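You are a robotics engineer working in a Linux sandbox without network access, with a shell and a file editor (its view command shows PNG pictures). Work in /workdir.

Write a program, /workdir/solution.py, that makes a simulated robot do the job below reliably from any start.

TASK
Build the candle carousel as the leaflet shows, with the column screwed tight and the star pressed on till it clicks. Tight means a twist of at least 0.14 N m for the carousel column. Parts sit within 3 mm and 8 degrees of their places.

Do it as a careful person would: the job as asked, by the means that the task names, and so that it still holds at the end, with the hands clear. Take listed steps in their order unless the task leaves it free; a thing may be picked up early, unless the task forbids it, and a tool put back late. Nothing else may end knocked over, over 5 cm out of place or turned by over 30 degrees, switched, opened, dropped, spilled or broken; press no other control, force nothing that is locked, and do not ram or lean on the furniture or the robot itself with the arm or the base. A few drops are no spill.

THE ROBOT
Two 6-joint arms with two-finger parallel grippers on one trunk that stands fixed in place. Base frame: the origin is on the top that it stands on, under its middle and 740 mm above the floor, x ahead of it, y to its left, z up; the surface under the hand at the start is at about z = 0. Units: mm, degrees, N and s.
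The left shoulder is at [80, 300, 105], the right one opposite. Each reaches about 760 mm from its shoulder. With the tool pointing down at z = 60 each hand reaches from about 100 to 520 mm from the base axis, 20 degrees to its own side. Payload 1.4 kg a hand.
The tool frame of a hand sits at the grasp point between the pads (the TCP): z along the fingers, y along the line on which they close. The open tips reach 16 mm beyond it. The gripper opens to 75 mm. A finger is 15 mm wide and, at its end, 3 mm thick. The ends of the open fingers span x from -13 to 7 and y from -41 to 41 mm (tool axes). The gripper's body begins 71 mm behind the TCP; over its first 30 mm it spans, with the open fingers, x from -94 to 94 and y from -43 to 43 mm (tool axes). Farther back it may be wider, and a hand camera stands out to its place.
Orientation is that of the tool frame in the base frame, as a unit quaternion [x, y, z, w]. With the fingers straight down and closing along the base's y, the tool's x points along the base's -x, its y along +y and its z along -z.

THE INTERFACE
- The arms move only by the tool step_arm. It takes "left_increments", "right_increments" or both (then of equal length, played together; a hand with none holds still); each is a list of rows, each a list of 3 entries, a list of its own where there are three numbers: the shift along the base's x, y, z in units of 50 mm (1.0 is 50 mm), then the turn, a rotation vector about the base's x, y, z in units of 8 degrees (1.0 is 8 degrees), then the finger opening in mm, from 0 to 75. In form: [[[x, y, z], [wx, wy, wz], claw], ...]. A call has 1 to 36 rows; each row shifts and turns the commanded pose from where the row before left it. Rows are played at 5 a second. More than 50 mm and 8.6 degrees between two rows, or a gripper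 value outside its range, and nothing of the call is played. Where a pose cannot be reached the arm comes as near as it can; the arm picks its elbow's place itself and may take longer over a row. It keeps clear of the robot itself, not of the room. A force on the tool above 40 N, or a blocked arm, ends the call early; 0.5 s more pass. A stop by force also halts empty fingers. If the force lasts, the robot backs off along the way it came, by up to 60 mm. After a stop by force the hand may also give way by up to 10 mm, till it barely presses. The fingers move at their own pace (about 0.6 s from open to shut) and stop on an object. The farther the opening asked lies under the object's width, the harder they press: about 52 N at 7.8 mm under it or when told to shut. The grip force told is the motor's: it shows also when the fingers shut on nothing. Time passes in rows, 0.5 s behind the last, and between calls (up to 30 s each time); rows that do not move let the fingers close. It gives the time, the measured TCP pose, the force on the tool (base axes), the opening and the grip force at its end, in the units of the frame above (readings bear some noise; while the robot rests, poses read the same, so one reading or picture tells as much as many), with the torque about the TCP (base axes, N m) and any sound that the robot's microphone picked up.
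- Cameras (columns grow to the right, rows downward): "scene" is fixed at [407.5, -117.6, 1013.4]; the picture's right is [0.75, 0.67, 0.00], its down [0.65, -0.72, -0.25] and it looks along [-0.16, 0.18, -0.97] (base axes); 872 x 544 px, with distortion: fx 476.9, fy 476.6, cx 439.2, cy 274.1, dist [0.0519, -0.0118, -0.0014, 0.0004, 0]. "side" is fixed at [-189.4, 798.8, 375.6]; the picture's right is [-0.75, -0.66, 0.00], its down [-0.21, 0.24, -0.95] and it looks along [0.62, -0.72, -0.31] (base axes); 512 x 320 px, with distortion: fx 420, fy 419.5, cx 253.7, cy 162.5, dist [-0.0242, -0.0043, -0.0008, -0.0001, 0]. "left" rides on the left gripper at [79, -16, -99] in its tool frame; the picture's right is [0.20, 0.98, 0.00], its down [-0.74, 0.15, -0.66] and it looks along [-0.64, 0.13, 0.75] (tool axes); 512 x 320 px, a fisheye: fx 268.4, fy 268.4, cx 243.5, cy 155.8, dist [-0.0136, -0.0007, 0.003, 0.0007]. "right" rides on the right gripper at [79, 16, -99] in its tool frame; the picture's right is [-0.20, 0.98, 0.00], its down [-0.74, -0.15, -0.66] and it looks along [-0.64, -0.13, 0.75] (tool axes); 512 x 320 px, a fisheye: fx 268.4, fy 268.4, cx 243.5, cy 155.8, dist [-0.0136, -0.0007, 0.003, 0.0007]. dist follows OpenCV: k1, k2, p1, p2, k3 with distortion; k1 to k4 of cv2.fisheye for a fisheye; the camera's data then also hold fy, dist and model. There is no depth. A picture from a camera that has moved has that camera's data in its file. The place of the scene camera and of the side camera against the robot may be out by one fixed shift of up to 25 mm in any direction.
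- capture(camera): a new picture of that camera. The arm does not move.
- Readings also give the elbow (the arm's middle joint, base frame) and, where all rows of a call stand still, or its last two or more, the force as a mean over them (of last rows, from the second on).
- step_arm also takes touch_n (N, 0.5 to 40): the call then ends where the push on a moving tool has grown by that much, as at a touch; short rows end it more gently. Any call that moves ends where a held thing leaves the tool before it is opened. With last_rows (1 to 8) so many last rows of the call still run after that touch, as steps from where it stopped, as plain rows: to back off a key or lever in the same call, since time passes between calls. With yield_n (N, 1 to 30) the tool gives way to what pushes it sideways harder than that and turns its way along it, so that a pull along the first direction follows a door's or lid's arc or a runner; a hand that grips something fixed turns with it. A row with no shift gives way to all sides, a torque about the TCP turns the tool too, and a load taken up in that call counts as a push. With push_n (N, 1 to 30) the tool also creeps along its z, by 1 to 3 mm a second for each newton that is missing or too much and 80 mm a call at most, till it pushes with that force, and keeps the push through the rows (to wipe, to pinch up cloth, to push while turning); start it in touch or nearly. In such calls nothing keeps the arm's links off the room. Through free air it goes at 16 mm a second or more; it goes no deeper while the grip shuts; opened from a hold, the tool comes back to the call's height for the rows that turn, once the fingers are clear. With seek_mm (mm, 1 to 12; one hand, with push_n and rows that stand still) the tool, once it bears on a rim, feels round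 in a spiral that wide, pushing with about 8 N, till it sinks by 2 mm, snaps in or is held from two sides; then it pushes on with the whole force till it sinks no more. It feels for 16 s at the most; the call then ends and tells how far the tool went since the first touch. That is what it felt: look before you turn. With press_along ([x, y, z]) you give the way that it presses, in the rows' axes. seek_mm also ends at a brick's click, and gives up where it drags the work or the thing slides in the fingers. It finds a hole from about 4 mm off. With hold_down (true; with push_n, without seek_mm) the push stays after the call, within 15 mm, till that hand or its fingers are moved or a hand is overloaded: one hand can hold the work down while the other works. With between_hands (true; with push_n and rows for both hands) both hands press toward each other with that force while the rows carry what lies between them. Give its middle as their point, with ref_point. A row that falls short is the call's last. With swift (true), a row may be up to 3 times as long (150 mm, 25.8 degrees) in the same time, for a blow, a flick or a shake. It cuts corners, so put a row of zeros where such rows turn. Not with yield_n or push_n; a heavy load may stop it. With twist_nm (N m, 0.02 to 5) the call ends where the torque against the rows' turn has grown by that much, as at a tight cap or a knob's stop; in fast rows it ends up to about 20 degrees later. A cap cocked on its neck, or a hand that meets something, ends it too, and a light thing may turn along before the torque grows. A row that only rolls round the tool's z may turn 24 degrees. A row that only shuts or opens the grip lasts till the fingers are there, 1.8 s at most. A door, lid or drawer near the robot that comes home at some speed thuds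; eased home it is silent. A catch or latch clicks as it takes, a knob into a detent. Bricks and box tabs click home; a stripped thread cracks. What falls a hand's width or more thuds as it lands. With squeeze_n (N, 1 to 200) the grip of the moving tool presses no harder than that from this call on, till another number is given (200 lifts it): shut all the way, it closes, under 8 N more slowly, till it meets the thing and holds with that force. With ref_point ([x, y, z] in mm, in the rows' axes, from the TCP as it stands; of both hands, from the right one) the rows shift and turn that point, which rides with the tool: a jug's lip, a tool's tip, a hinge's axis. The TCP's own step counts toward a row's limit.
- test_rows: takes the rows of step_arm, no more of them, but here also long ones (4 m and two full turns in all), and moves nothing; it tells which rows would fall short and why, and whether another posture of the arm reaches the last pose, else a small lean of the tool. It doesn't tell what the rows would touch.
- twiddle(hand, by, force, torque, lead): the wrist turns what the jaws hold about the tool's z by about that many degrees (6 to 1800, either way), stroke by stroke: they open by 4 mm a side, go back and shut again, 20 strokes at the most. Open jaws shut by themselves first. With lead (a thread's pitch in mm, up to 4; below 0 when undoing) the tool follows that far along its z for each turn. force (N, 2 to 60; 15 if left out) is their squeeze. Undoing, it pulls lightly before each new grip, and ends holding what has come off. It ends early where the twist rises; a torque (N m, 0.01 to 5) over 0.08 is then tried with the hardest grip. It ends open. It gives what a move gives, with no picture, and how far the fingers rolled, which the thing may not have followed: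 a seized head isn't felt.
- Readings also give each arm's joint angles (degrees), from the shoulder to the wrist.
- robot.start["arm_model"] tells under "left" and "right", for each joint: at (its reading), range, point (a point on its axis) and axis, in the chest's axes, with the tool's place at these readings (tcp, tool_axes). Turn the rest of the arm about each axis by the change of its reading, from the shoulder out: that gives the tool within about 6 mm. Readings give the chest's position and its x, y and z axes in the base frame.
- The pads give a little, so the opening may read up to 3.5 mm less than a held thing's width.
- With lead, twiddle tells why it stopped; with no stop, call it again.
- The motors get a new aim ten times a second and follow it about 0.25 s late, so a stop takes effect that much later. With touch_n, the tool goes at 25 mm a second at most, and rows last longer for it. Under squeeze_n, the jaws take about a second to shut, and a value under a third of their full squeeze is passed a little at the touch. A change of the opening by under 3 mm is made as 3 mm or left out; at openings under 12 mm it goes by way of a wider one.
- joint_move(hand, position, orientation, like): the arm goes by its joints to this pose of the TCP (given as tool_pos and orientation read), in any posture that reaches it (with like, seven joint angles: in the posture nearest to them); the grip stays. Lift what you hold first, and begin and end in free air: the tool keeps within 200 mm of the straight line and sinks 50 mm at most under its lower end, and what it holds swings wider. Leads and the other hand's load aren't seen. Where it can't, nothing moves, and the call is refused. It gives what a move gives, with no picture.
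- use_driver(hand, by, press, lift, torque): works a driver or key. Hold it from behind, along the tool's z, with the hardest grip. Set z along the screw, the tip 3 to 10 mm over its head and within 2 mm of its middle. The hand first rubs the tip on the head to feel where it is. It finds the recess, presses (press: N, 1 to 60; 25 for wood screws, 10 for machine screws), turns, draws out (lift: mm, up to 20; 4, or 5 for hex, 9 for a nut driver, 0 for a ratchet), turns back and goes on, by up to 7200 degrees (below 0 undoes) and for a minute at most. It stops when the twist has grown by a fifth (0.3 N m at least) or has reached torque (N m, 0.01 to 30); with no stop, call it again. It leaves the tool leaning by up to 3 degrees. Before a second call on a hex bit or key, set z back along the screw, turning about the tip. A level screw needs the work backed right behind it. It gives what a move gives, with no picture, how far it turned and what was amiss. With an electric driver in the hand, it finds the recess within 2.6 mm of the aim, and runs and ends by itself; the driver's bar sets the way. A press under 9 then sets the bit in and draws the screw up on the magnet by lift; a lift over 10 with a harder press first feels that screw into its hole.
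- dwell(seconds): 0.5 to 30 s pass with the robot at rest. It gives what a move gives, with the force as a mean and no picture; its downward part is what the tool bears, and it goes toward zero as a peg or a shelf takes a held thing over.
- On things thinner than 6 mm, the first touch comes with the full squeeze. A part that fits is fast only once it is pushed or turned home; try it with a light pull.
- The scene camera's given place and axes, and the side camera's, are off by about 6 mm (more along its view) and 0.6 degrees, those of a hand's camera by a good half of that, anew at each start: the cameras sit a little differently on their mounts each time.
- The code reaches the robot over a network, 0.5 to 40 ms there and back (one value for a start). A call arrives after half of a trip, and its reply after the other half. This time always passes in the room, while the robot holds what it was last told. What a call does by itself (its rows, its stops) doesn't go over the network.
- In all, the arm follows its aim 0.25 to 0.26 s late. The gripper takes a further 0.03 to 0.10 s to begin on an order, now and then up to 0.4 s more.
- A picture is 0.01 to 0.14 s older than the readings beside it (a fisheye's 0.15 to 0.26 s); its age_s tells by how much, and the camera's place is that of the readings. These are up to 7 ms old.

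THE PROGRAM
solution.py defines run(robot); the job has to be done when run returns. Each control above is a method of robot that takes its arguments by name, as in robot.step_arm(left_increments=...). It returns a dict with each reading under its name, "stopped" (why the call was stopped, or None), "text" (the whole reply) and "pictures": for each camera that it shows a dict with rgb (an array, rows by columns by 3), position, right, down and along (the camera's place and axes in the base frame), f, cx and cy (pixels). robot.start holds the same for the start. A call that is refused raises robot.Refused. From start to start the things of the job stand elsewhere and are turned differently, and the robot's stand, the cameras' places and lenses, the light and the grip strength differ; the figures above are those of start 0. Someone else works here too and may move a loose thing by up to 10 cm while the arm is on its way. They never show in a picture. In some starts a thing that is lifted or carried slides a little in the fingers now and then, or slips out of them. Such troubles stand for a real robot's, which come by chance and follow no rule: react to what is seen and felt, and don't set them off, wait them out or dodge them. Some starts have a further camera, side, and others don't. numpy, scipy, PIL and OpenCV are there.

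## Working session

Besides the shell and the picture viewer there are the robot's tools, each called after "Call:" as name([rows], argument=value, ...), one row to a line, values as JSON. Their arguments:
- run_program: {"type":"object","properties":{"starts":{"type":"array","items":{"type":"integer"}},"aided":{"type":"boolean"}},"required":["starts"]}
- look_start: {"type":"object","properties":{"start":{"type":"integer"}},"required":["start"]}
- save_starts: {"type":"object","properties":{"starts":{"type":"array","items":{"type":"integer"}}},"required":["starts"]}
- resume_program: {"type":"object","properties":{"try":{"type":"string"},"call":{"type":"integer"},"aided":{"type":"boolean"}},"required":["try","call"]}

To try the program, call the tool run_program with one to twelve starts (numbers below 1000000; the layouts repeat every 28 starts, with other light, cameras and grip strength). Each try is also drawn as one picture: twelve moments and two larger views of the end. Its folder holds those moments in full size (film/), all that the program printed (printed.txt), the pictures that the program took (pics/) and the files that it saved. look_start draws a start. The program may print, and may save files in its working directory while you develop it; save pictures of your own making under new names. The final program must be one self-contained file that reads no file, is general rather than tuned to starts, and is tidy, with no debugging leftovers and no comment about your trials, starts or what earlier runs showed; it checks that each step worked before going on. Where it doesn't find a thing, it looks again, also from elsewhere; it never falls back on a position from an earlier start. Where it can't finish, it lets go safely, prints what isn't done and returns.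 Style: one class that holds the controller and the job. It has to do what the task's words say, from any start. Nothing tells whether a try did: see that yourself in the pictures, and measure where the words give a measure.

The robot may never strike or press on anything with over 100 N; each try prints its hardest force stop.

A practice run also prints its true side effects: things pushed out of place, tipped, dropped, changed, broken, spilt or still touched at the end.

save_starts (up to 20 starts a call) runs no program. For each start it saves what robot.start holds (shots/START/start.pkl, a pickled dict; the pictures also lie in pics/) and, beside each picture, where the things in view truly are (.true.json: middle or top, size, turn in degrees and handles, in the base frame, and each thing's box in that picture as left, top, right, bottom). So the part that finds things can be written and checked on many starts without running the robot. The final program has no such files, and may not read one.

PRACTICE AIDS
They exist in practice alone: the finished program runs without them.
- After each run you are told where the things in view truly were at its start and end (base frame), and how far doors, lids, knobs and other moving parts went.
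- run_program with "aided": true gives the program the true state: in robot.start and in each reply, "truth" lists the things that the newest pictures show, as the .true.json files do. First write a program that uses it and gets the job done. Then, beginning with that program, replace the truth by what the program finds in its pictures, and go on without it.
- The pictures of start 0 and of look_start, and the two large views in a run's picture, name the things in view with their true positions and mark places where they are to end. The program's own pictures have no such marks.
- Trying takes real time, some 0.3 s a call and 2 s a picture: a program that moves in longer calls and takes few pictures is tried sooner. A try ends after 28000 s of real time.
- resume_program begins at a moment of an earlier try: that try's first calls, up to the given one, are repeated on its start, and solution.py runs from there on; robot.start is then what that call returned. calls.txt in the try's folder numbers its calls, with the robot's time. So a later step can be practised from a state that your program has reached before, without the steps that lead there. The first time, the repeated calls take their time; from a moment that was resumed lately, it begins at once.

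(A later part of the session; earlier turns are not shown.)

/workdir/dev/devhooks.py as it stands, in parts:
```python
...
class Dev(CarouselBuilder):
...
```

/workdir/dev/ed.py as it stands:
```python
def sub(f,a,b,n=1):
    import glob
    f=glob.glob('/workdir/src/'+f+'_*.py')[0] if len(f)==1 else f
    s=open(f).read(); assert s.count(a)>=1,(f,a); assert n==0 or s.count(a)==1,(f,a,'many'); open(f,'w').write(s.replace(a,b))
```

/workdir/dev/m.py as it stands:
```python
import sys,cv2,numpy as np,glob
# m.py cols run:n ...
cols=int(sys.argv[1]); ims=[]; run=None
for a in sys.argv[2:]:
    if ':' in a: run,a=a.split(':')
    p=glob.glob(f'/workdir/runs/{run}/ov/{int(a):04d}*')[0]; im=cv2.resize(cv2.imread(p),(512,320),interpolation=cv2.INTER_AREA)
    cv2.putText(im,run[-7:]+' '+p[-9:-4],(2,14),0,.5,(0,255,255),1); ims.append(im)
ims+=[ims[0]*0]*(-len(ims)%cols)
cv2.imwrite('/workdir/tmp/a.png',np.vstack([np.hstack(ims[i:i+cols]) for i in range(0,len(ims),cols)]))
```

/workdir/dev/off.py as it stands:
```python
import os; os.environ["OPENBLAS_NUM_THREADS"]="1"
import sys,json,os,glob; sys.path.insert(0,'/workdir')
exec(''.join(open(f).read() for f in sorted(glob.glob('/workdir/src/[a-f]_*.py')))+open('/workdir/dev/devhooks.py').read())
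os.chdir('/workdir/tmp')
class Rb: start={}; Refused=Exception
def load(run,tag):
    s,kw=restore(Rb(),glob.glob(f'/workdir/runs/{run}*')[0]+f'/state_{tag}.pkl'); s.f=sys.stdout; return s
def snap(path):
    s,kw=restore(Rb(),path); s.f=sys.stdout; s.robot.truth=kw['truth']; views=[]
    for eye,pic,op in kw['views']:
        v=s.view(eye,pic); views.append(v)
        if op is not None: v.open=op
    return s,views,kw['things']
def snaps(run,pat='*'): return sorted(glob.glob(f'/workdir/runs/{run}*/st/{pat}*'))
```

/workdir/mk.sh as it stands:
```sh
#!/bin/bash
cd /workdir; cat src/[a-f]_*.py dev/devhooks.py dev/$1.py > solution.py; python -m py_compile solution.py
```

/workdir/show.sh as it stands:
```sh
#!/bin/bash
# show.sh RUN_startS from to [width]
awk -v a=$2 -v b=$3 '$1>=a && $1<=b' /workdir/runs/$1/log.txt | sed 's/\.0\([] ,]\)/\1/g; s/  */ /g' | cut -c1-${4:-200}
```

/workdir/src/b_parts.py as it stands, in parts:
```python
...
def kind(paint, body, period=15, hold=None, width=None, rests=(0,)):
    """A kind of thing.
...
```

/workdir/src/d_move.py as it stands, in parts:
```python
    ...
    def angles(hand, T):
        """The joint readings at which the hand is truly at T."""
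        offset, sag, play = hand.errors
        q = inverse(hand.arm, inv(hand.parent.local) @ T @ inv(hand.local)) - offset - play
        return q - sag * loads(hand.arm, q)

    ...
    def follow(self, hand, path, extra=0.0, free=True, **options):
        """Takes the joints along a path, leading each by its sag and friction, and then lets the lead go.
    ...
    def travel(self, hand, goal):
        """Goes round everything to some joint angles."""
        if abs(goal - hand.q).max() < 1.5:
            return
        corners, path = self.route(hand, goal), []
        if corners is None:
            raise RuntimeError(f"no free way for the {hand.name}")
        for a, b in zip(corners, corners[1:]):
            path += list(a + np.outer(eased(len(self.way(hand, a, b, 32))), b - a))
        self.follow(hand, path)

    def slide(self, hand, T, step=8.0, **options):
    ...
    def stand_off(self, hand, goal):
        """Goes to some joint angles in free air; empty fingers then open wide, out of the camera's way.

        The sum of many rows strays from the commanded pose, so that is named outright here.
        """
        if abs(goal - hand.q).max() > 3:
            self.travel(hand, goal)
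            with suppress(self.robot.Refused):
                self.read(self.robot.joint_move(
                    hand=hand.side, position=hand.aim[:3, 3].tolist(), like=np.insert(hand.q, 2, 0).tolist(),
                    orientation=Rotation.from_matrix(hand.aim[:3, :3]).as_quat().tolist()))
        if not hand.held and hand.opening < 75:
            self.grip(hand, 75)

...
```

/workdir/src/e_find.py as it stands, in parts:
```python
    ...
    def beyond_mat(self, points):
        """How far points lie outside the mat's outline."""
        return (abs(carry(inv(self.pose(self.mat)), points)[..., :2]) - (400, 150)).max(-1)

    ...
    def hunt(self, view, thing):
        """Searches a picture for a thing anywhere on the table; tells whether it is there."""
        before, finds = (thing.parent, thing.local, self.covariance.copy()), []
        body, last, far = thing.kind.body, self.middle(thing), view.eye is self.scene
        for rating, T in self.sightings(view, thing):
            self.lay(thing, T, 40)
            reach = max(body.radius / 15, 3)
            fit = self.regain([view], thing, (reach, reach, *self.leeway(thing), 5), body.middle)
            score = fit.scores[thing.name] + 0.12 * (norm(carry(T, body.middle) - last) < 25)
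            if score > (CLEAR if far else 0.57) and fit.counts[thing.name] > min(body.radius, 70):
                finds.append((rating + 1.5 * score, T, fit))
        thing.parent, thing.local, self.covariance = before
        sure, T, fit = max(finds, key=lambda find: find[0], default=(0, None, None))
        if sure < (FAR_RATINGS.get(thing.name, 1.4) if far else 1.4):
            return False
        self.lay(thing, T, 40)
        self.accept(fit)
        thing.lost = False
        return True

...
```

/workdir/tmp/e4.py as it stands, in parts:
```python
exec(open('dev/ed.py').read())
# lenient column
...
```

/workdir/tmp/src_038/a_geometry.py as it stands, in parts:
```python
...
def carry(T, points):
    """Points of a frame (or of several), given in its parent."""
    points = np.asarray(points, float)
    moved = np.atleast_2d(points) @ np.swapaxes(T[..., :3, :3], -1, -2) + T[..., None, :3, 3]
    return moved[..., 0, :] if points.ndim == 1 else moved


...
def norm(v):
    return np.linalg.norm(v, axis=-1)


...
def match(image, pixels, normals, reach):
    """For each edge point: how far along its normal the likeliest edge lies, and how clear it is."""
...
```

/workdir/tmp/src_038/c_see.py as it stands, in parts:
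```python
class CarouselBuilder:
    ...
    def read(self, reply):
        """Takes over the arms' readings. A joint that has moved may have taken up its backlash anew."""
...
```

```bash
cd /workdir && python - <<'E'
exec(open('dev/ed.py').read())
sub('d','''        if abs(goal - hand.q).max() > 3:
            self.travel(hand, goal)
''','''        if abs(goal - hand.q).max() > 3 and not self.travel(hand, goal):
''')
sub('d','''        """Goes round everything to some joint angles."""
        if abs(goal - hand.q).max() < 1.5:
            return
''','''        """Goes round everything to some joint angles; returns why it fell a little short, if it did."""
        if abs(goal - hand.q).max() < 1.5:
            return None
''')
sub('d','''        self.follow(hand, path)
''','''        return self.follow(hand, path)
''')
E
grep 'hunt yoke\|plan yoke' runs/038_start123/log.txt | sed 's/  */ /g' | cut -c1-150; ./show.sh 038_start123 850 900 170 | grep -v '^ *[0-9]* [0-9]* look'
```

```text
 21 27 hunt yoke scene False [0.55 0.68 0.29 0.55 0.23] [ 0. 0. -8986.] yaw 0 tilt 0 TRUE ([254.0, -338.0, 11.0], 3.0, 90)
 75 61 hunt yoke scene False [0.55 0.68 0.54 0.31 0.31] [ 0. 0. -8986.] yaw 0 tilt 0 TRUE ([254.0, -338.0, 11.0], 3.0, 90)
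 80 66 hunt yoke right False [0.53 0.24 0.53 0.26 0.24] [ 0. 0. -8986.] yaw 0 tilt 0 TRUE ([254.0, -338.0, 11.0], 3.0, 90)
 85 71 hunt yoke left False [0.41 0.52 0.55 0.23 0.5 ] [ 0. 0. -8986.] yaw 0 tilt 0 TRUE ([254.0, -338.0, 11.0], 3.0, 90)
 90 75 hunt yoke right False [0.49 0.24 0.24 0.29 0.49] [ 0. 0. -8986.] yaw 0 tilt 0 TRUE ([254.0, -338.0, 11.0], 3.0, 90)
 93 79 hunt yoke right False [0.06 0.06 0.08 0.06 0.14] [ 0. 0. -8986.] yaw 0 tilt 0 TRUE ([254.0, -338.0, 11.0], 3.0, 90)
 96 85 hunt yoke right False [0.55 0.55 0.27 0.3 0.27] [ 0. 0. -8986.] yaw 0 tilt 0 TRUE ([254.0, -338.0, 11.0], 3.0, 90)
 99 90 hunt yoke right False [0.45 0.5 0.33 0.44 0.41] [ 0. 0. -8986.] yaw 0 tilt 0 TRUE ([254.0, -338.0, 11.0], 3.0, 90)
 102 94 hunt yoke right False [0.26 0.43 0.26 0.4 0.34] [ 0. 0. -8986.] yaw 0 tilt 0 TRUE ([254.0, -338.0, 11.0], 3.0, 90)
 105 100 hunt yoke right False [0.22 0.19 0.19 0.18 0.47] [ 0. 0. -8986.] yaw 0 tilt 0 TRUE ([254.0, -338.0, 11.0], 3.0, 90)
 110 104 hunt yoke left False [0.29 0.33 0.18 0.26 0.35] [ 0. 0. -8986.] yaw 0 tilt 0 TRUE ([254.0, -338.0, 11.0], 3.0, 90)
 115 108 hunt yoke right False [0.1 0.09 0.08 0.11 0.07] [ 0. 0. -8986.] yaw 0 tilt 0 TRUE ([254.0, -338.0, 11.0], 3.0, 90)
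 120 110 hunt yoke left False [0.23 0.34 0.33] [ 0. 0. -8986.] yaw 0 tilt 0 TRUE ([254.0, -338.0, 11.0], 3.0, 90)
 125 114 hunt yoke right False [0.02 0.12 0.11 0.09 0.14] [ 0. 0. -8986.] yaw 0 tilt 0 TRUE ([254.0, -338.0, 11.0], 3.0, 90)
 130 118 hunt yoke left False [0.17 0.23 0.12 0.09 0.15] [ 0. 0. -8986.] yaw 0 tilt 0 TRUE ([254.0, -338.0, 11.0], 3.0, 90)
 135 121 hunt yoke right False [0.1 0.07 0.05 0.03 0.06] [ 0. 0. -8986.] yaw 0 tilt 0 TRUE ([254.0, -338.0, 11.0], 3.0, 90)
 140 123 hunt yoke left False [0.22 0.37 0.14 0.25 0.2 ] [ 0. 0. -8986.] yaw 0 tilt 0 TRUE ([254.0, -338.0, 11.0], 3.0, 90)
 145 129 hunt yoke right False [0.09 0.06 0.1 0.08 0.05] [ 0. 0. -8986.] yaw 0 tilt 0 TRUE ([254.0, -338.0, 11.0], 3.0, 90)
 150 133 hunt yoke left False [0.27 0.27 0.27 0.27 0.14] [ 0. 0. -8986.] yaw 0 tilt 0 TRUE ([254.0, -338.0, 11.0], 3.0, 90)
 478 204 hunt yoke scene False [0.68 0.55 0.54 0.32 0.26] [ 0. 0. -8986.] yaw 0 tilt 0 TRUE ([254.0, -338.0, 11.0], 3.0, 90)
 484 211 hunt yoke right False [0.54 0.24 0.54 0.24 0.27] [ 0. 0. -8986.] yaw 0 tilt 0 TRUE ([254.0, -338.0, 11.0], 3.0, 90)
 489 216 hunt yoke left False [0.52 0.39 0.21 0.38 0.23] [ 0. 0. -8986.] yaw 0 tilt 0 TRUE ([254.0, -338.0, 11.0], 3.0, 90)
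 494 220 hunt yoke right False [0.53 0.28 0.54 0.27 0.25] [ 0. 0. -8986.] yaw 0 tilt 0 TRUE ([254.0, -338.0, 11.0], 3.0, 90)
 497 225 hunt yoke right False [0.07 0.22 0.08 0.14 0.05] [ 0. 0. -8986.] yaw 0 tilt 0 TRUE ([254.0, -338.0, 11.0], 3.0, 90)
 500 232 hunt yoke right False [0.56 0.31 0.56 0.27 0.33] [ 0. 0. -8986.] yaw 0 tilt 0 TRUE ([254.0, -338.0, 11.0], 3.0, 90)
 503 237 hunt yoke right False [0.48 0.34 0.33 0.38 0.32] [ 0. 0. -8986.] yaw 0 tilt 0 TRUE ([254.0, -338.0, 11.0], 3.0, 90)
 506 242 hunt yoke right False [0.26 0.45 0.45 0.25 0.42] [ 0. 0. -8986.] yaw 0 tilt 0 TRUE ([254.0, -338.0, 11.0], 3.0, 90)
 510 252 hunt yoke right False [0.06 0.15 0.11 0.21 0.27] [ 0. 0. -8986.] yaw 0 tilt 0 TRUE ([254.0, -338.0, 11.0], 3.0, 90)
 515 255 hunt yoke left False [0.13 0.15 0.16 0.07 0.17] [ 0. 0. -8986.] yaw 0 tilt 0 TRUE ([254.0, -338.0, 11.0], 3.0, 90)
 520 260 hunt yoke right False [0.13 0.09 0.11 0.07 0.1 ] [ 0. 0. -8986.] yaw 0 tilt 0 TRUE ([254.0, -338.0, 11.0], 3.0, 90)
 525 261 hunt yoke left False [] [ 0. 0. -8986.] yaw 0 tilt 0 TRUE ([254.0, -338.0, 11.0], 3.0, 90)
 530 264 hunt yoke right False [0.38 0.16 0.04 0.11 0.07] [ 0. 0. -8986.] yaw 0 tilt 0 TRUE ([254.0, -338.0, 11.0], 3.0, 90)
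 535 268 hunt yoke left False [0.13 0.16 0.23 0.16 0.3 ] [ 0. 0. -8986.] yaw 0 tilt 0 TRUE ([254.0, -338.0, 11.0], 3.0, 90)
 540 271 hunt yoke right False [0.11 0.06 0.08 0.11 0.08] [ 0. 0. -8986.] yaw 0 tilt 0 TRUE ([254.0, -338.0, 11.0], 3.0, 90)
 545 275 hunt yoke left False [0.08 0.05 0.01 0.02 0.29] [ 0. 0. -8986.] yaw 0 tilt 0 TRUE ([254.0, -338.0, 11.0], 3.0, 90)
 550 279 hunt yoke right False [0.1 0.07 0.12 0.13 0.07] [ 0. 0. -8986.] yaw 0 tilt 0 TRUE ([254.0, -338.0, 11.0], 3.0, 90)
 555 282 hunt yoke left False [0.1 0.18 0.21 0.24 0.27] [ 0. 0. -8986.] yaw 0 tilt 0 TRUE ([254.0, -338.0, 11.0], 3.0, 90)
 560 286 hunt yoke scene True [0.67 0.54 0.36 0.34 0.31] [ 246. -339. 11.] yaw 2 tilt 93 TRUE ([254.0, -338.0, 11.0], 3.0, 90)
 565 290 hunt yoke right True [0.57 0.59 0.59 0.3 0.36] [ 248. -340. 11.] yaw 2 tilt 88 TRUE ([254.0, -338.0, 11.0], 3.0, 90)
 565 291 plan yoke right tilt 58 stop None
 851 358 > put_down left hand
 856 360 > release left hand
 859 361 plan star right tilt 82 stop None
 859 361 > pick right hand star
 866 362 recover star True [0.61 0.62 0.6 0.6 ] 151 moved [-0. -0.3 -1.9] [-1.4 -0.2 0. ]
 870 362 trim [-0.3 0.7 -1.8 0.1 -0.2 0.1] -> [-0. -0.2 0.4 0.1 -0.2 0.1] 1
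 872 363 grip star gap 21.1 pad in part [ 101.4 -23.8 -192.7]
 872 363 !! RuntimeError('the right hand has missed the star') 
 872 363 > back_off
 873 363 > mount star
 873 363 > find star
 877 367 hunt star right True [0.58 0.29 0.37 0.27 0.24] [ 214. -109. 15.] yaw 88 tilt 99 TRUE ([220, -108, 15], 89, 100)
 877 368 plan star right tilt 82 stop None
 877 368 > pick right hand star
 881 369 recover star True [0.52 0.53 0.51 0.55] 158 moved [-1. -0.4 -0.1] [-1.6 0.4 0.1]
 885 369 trim [-0.3 0.4 -2.5 -0. -0.1 0.1] -> [-0.3 -0.9 -0.2 -0.1 -0.1 -0. ] 1
 887 369 grip star gap 17.5 pad in part [-0. 0.3 1.8]
 887 369 > lift right hand
 889 369 > come_over right hand
 898 370 > enter right hand
 900 371 recover star True [0.62 0.61 0.61 0.61] 172 moved [-0.4 0.2 -0.2] [ 1.1 -0.1 -1. ]
 900 372 offset [-0.7 0.9 15.8] rot [ 1.6 -0.2 -1.5] F [ 0.6 -1.2 -1.2] [('star', [346, 91, 234], 154, 2)]
```

```bash
cd /workdir && cat dev/hbench.py; ls runs/*/st/*hunt_yoke* | wc -l;  python dev/m.py 2 038_start123:80 96 99 565
```

```text
exec(open('/workdir/dev/bench.py').read().split("if __name__")[0])
def hone(path):
    t0=time.time(); s,(v,),(th,)=snap(path); s.f=open('/dev/null','w'); v.n=0
    if v.eye.name=='scene': return None
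    st=int(path.split('start')[1].split('/')[0]); T=s.robot.truth or truth_of(st); s.robot.truth=T
    k=th.name.split()[0]; out=[]
    dish=[t for t in T if TRUE.get(t['name'])=='dish']
    last=carry(s.pose(th),th.kind.body.middle); before=(th.parent,th.local,s.covariance.copy())
    for rating,P in s.sightings(v,th):
        s.lay(th,P,40); reach=max(th.kind.body.radius/15,3)
        fit=s.regain([v],th,(reach,reach,*s.leeway(th),5),th.kind.body.middle)
        Q=s.locate(th,fit.change)[0]; c=carry(Q,th.kind.body.middle); tilt=np.degrees(np.arccos(Q[2,2]))
        tr=[t for t in T if TRUE.get(t['name'])==k]
        ok=any(norm(c[:2]-t['centre'][:2])<(60 if k=='leaflet' else 30) and abs(tilt-t['tilt'])<30 for t in tr)
        out.append(f"{'*' if ok else ''}{rating:.2f}+{fit.scores[th.name]:.2f}/{int(fit.counts[th.name])}{'L' if abs(np.degrees(np.arccos(P[2,2]))-th.kind.rests[0])>5 else ''}{'e' if norm(c-last)<20 else ''}")
    return f"{path.split('/')[3][4:]} {os.path.basename(path)[:-4].replace('hunt_','')} "+' '.join(out)
if __name__=='__main__':
    from multiprocessing import Pool
    cv2.setNumThreads(1)
    with Pool(2) as p:
        for r in p.imap(hone,[c for c in snaps('0','*hunt_*') if all(a in c for a in sys.argv[1:])]):
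            if r: print(r,flush=True)
234
```

View /workdir/tmp/a.png

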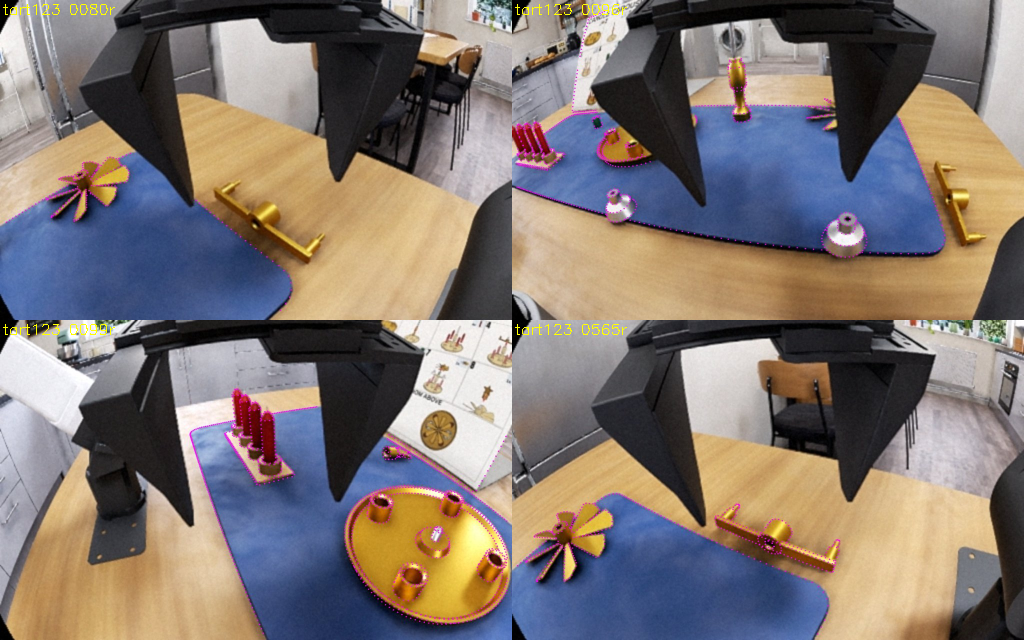

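```bash
cd /workdir && timeout 570 python dev/hbench.py runs/03 hunt_yoke > tmp/hb_yoke.txt; wc -l tmp/hb_yoke.txt; python - <<'E'
import re
T=[];F=[]
for l in open('/workdir/tmp/hb_yoke.txt'):
    w=l.split(); t=[];f=[]
    for c in w[2:]:
        m=re.match(r'(\*?)([\d.]+)\+([\d.]+)/(\d+)(L?)(e?)',c)
        if int(m[4])<=58: continue
        (t if m[1] else f).append((float(m[3]),float(m[2]),m[5]+m[6],int(m[4]),w[0],w[1][:4]))
    if t: T.append(max(t,key=lambda x:x[1]+1.5*x[0]))
    F+=f
print(len(T)); print('true low:'); [print(x) for x in sorted(T)[:28]]
print('false high'); [print(x) for x in sorted(F,key=lambda x:-(x[1]+1.5*x[0]))[:25]]
E
```

```text
181 tmp/hb_yoke.txt
94
true low:
(0.34, 0.43, '', 113, 'start15', '0769')
(0.43, 0.58, 'L', 219, 'start123', '0102')
(0.45, 0.57, 'L', 218, 'start123', '0506')
(0.48, 0.45, '', 120, 'start15', '0753')
(0.48, 0.71, 'e', 265, 'start3', '0424')
(0.49, 0.64, 'L', 269, 'start123', '0090')
(0.49, 0.71, 'e', 249, 'start3', '0384')
(0.49, 0.73, 'e', 265, 'start3', '0448')
(0.5, 0.75, 'e', 270, 'start3', '0456')
(0.51, 0.73, 'e', 249, 'start3', '0409')
(0.51, 0.75, '', 243, 'start15', '0715')
(0.51, 0.76, 'e', 269, 'start3', '0416')
(0.52, 0.58, 'L', 205, 'start123', '0489')
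(0.53, 0.62, 'L', 268, 'start123', '0080')
(0.53, 0.64, 'L', 267, 'start123', '0494')
(0.53, 0.73, '', 251, 'start15', '0627')
(0.54, 0.62, 'L', 270, 'start123', '0484')
(0.54, 0.73, 'e', 265, 'start3', '0391')
(0.54, 0.73, 'e', 265, 'start3', '0432')
(0.54, 0.74, '', 237, 'start15', '0764')
(0.54, 0.74, 'e', 269, 'start3', '0470')
(0.54, 0.83, '', 269, 'start9', '0071')
(0.55, 0.51, 'L', 184, 'start123', '0085')
(0.55, 0.62, 'L', 205, 'start123', '0096')
(0.56, 0.52, '', 80, 'start15', '0843')
(0.56, 0.62, 'L', 206, 'start123', '0500')
(0.57, 0.65, '', 208, 'start15', '0761')
(0.57, 0.78, 'e', 257, 'start2', '0333')
false high
(0.85, 0.36, 'L', 121, 'start17', '0419')
(0.53, 0.79, 'L', 196, 'start115', '0564')
(0.68, 0.54, 'L', 236, 'start15', '0733')
(0.76, 0.42, 'L', 144, 'start129', '0426')
(0.52, 0.76, 'L', 181, 'start18', '0471')
(0.78, 0.37, 'L', 162, 'start129', '0426')
(0.51, 0.76, 'L', 195, 'start115', '0564')
(0.65, 0.54, 'L', 214, 'start6', '0329')
(0.5, 0.76, 'L', 200, 'start3', '0432')
(0.58, 0.64, 'L', 179, 'start3', '0463')
(0.5, 0.74, 'L', 193, 'start3', '0448')
(0.78, 0.32, 'L', 59, 'start17', '0419')
(0.5, 0.73, 'L', 195, 'start3', '0432')
(0.81, 0.25, 'L', 141, 'start17', '0072')
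(0.49, 0.72, 'L', 193, 'start3', '0424')
(0.51, 0.69, 'L', 170, 'start3', '0432')
(0.46, 0.74, 'Le', 263, 'start115', '0564')
(0.58, 0.56, '', 99, 'start15', '0720')
(0.47, 0.72, 'L', 180, 'start3', '0391')
(0.46, 0.73, 'L', 183, 'start3', '0448')
(0.52, 0.64, 'L', 175, 'start15', '0849')
(0.54, 0.61, 'L', 149, 'start15', '0862')
(0.47, 0.71, 'L', 169, 'start3', '0448')
(0.4, 0.8, 'Le', 272, 'start3', '0463')
(0.48, 0.68, 'L', 188, 'start18', '0471')
```

```bash
cd /workdir && python - <<'E'
exec(open('dev/ed.py').read())
sub('e','''        """Searches a picture for a thing anywhere on the table; tells whether it is there."""
''','''        """Searches a picture for a thing anywhere on the table; tells whether it is there.

        Less will do where the thing was last seen, and for brass on the bare wood, where its edges are faint.
        """
''')
sub('e','''            score = fit.scores[thing.name] + 0.12 * (norm(carry(T, body.middle) - last) < 25)
''','''            middle = carry(T, body.middle)
            faint = thing.kind.paint == "brass" and self.beyond_mat(middle) > 8 and not far
            score = fit.scores[thing.name] + max(0.12 * (norm(middle - last) < 25), 0.06 * faint)
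''')
E
cat > tmp/u5.py <<'E'
exec(open('/workdir/dev/off.py').read())
Dev.draw=lambda *a,**k:None
for run,ns in (('038_start123',('0080','0085','0090','0096','0099')),('038_start115',('0547','0553','0558','0564'))):
  for n in ns:
    s,views,th=snap(snaps(run,n+'*hunt_yoke')[0]); s.hunt(views[0],th[0])
E
python tmp/u5.py | cut -c1-150; timeout 400 python dev/plans.py 3 11 19 0 17 9 | cut -c1-220
```

```text
  80     5  hunt yoke right True [0.53 0.24 0.53 0.26 0.24] [ 247. -340.   11.] yaw 3 tilt 88 TRUE ([254.0, -338.0, 11.0], 3.0, 90)
  85     9  hunt yoke left True [0.41 0.52 0.55 0.23 0.5 ] [ 239. -332.    9.] yaw -14 tilt 105 TRUE ([254.0, -338.0, 11.0], 3.0, 90)
  90    12  hunt yoke right False [0.49 0.24 0.24 0.29 0.49] [    0.     0. -8986.] yaw 0 tilt 0 TRUE ([254.0, -338.0, 11.0], 3.0, 90)
  96    16  hunt yoke right True [0.55 0.55 0.27 0.3  0.27] [ 247. -339.   11.] yaw 2 tilt 89 TRUE ([254.0, -338.0, 11.0], 3.0, 90)
  99    20  hunt yoke right False [0.45 0.5  0.33 0.44 0.41] [    0.     0. -8986.] yaw 0 tilt 0 TRUE ([254.0, -338.0, 11.0], 3.0, 90)
 547    23  hunt yoke right False [0.44 0.44 0.43 0.4  0.2 ] [ 135. -242.   12.] yaw 93 tilt 7 TRUE ([128.0, -243.0, 18.0], 94.0, 29)
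 553    27  hunt yoke left True [0.64 0.59 0.44 0.32 0.41] [ 128. -247.   16.] yaw 95 tilt 27 TRUE ([128.0, -243.0, 18.0], 94.0, 29)
 558    29  hunt yoke right False [0.45 0.38 0.44 0.42 0.21] [ 128. -247.   16.] yaw 95 tilt 27 TRUE ([128.0, -243.0, 18.0], 94.0, 29)
 564    33  hunt yoke left True [0.46 0.53 0.6  0.51 0.29] [ 128. -248.   15.] yaw 95 tilt 26 TRUE ([128.0, -243.0, 18.0], 94.0, 29)
3 col:l58 can:r42 can:l20 can:r35 can:r42 yok:l66 bel:r20 bel:l50 col:r42 whe:r35 sta:l82 sta:r50 mem 100 t 10
11 col:r50 can:r50 can:l10 can:l10 can:l35 yok:r58 bel:l35 bel:l28 col:l42 whe:r42 sta:l114>r82 sta:l50 mem 124 t 13
19 col:r50 can:l10 can:l10 can:l10 can:l35 yok:l35 bel:l50 bel:l35 col:l42 whe:l35 sta:l114>r82 sta:l50 mem 124 t 23
0 col:r50 can:r50 can:l10 can:l10 can:l35 yok:l35 bel:l35 bel:r42 col:l42 whe:r42 sta:l-66>r82 sta:l50 mem 130 t 25
17 col:l50 can:r42 can:r42 can:l10 can:l35 yok:l35 bel:r28 bel:r28 col:l42 whe:r35 sta:l-66>r82 sta:l50 mem 138 t 36
9 col:r50 can:l10 can:l10 can:l10 can:l35 yok:l35 bel:l42 bel:l28 col:l42 whe:l42 sta:l82 sta:r50 mem 130 t 34
```

```bash
cd /workdir && timeout 560 python dev/plans.py > tmp/plans.txt; grep -c . tmp/plans.txt; grep 'FAIL\|!\|(' tmp/plans.txt | cut -c1-200; ./mk.sh t_all
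```

```text
28
10 col:l50 can:r42 can:r35 can:l10 can:l35 yok:l35 bel:r28 bel:r28 col:r42 whe:r35 sta:l90(8) sta:l50 mem 131 t 65
23 col:l50 can:r42 can:r42 can:l10 can:l35 yok:l35 bel:r28 bel:r28 col:l42 whe:r35 sta:l90(8) sta:l50 mem 143 t 139
```

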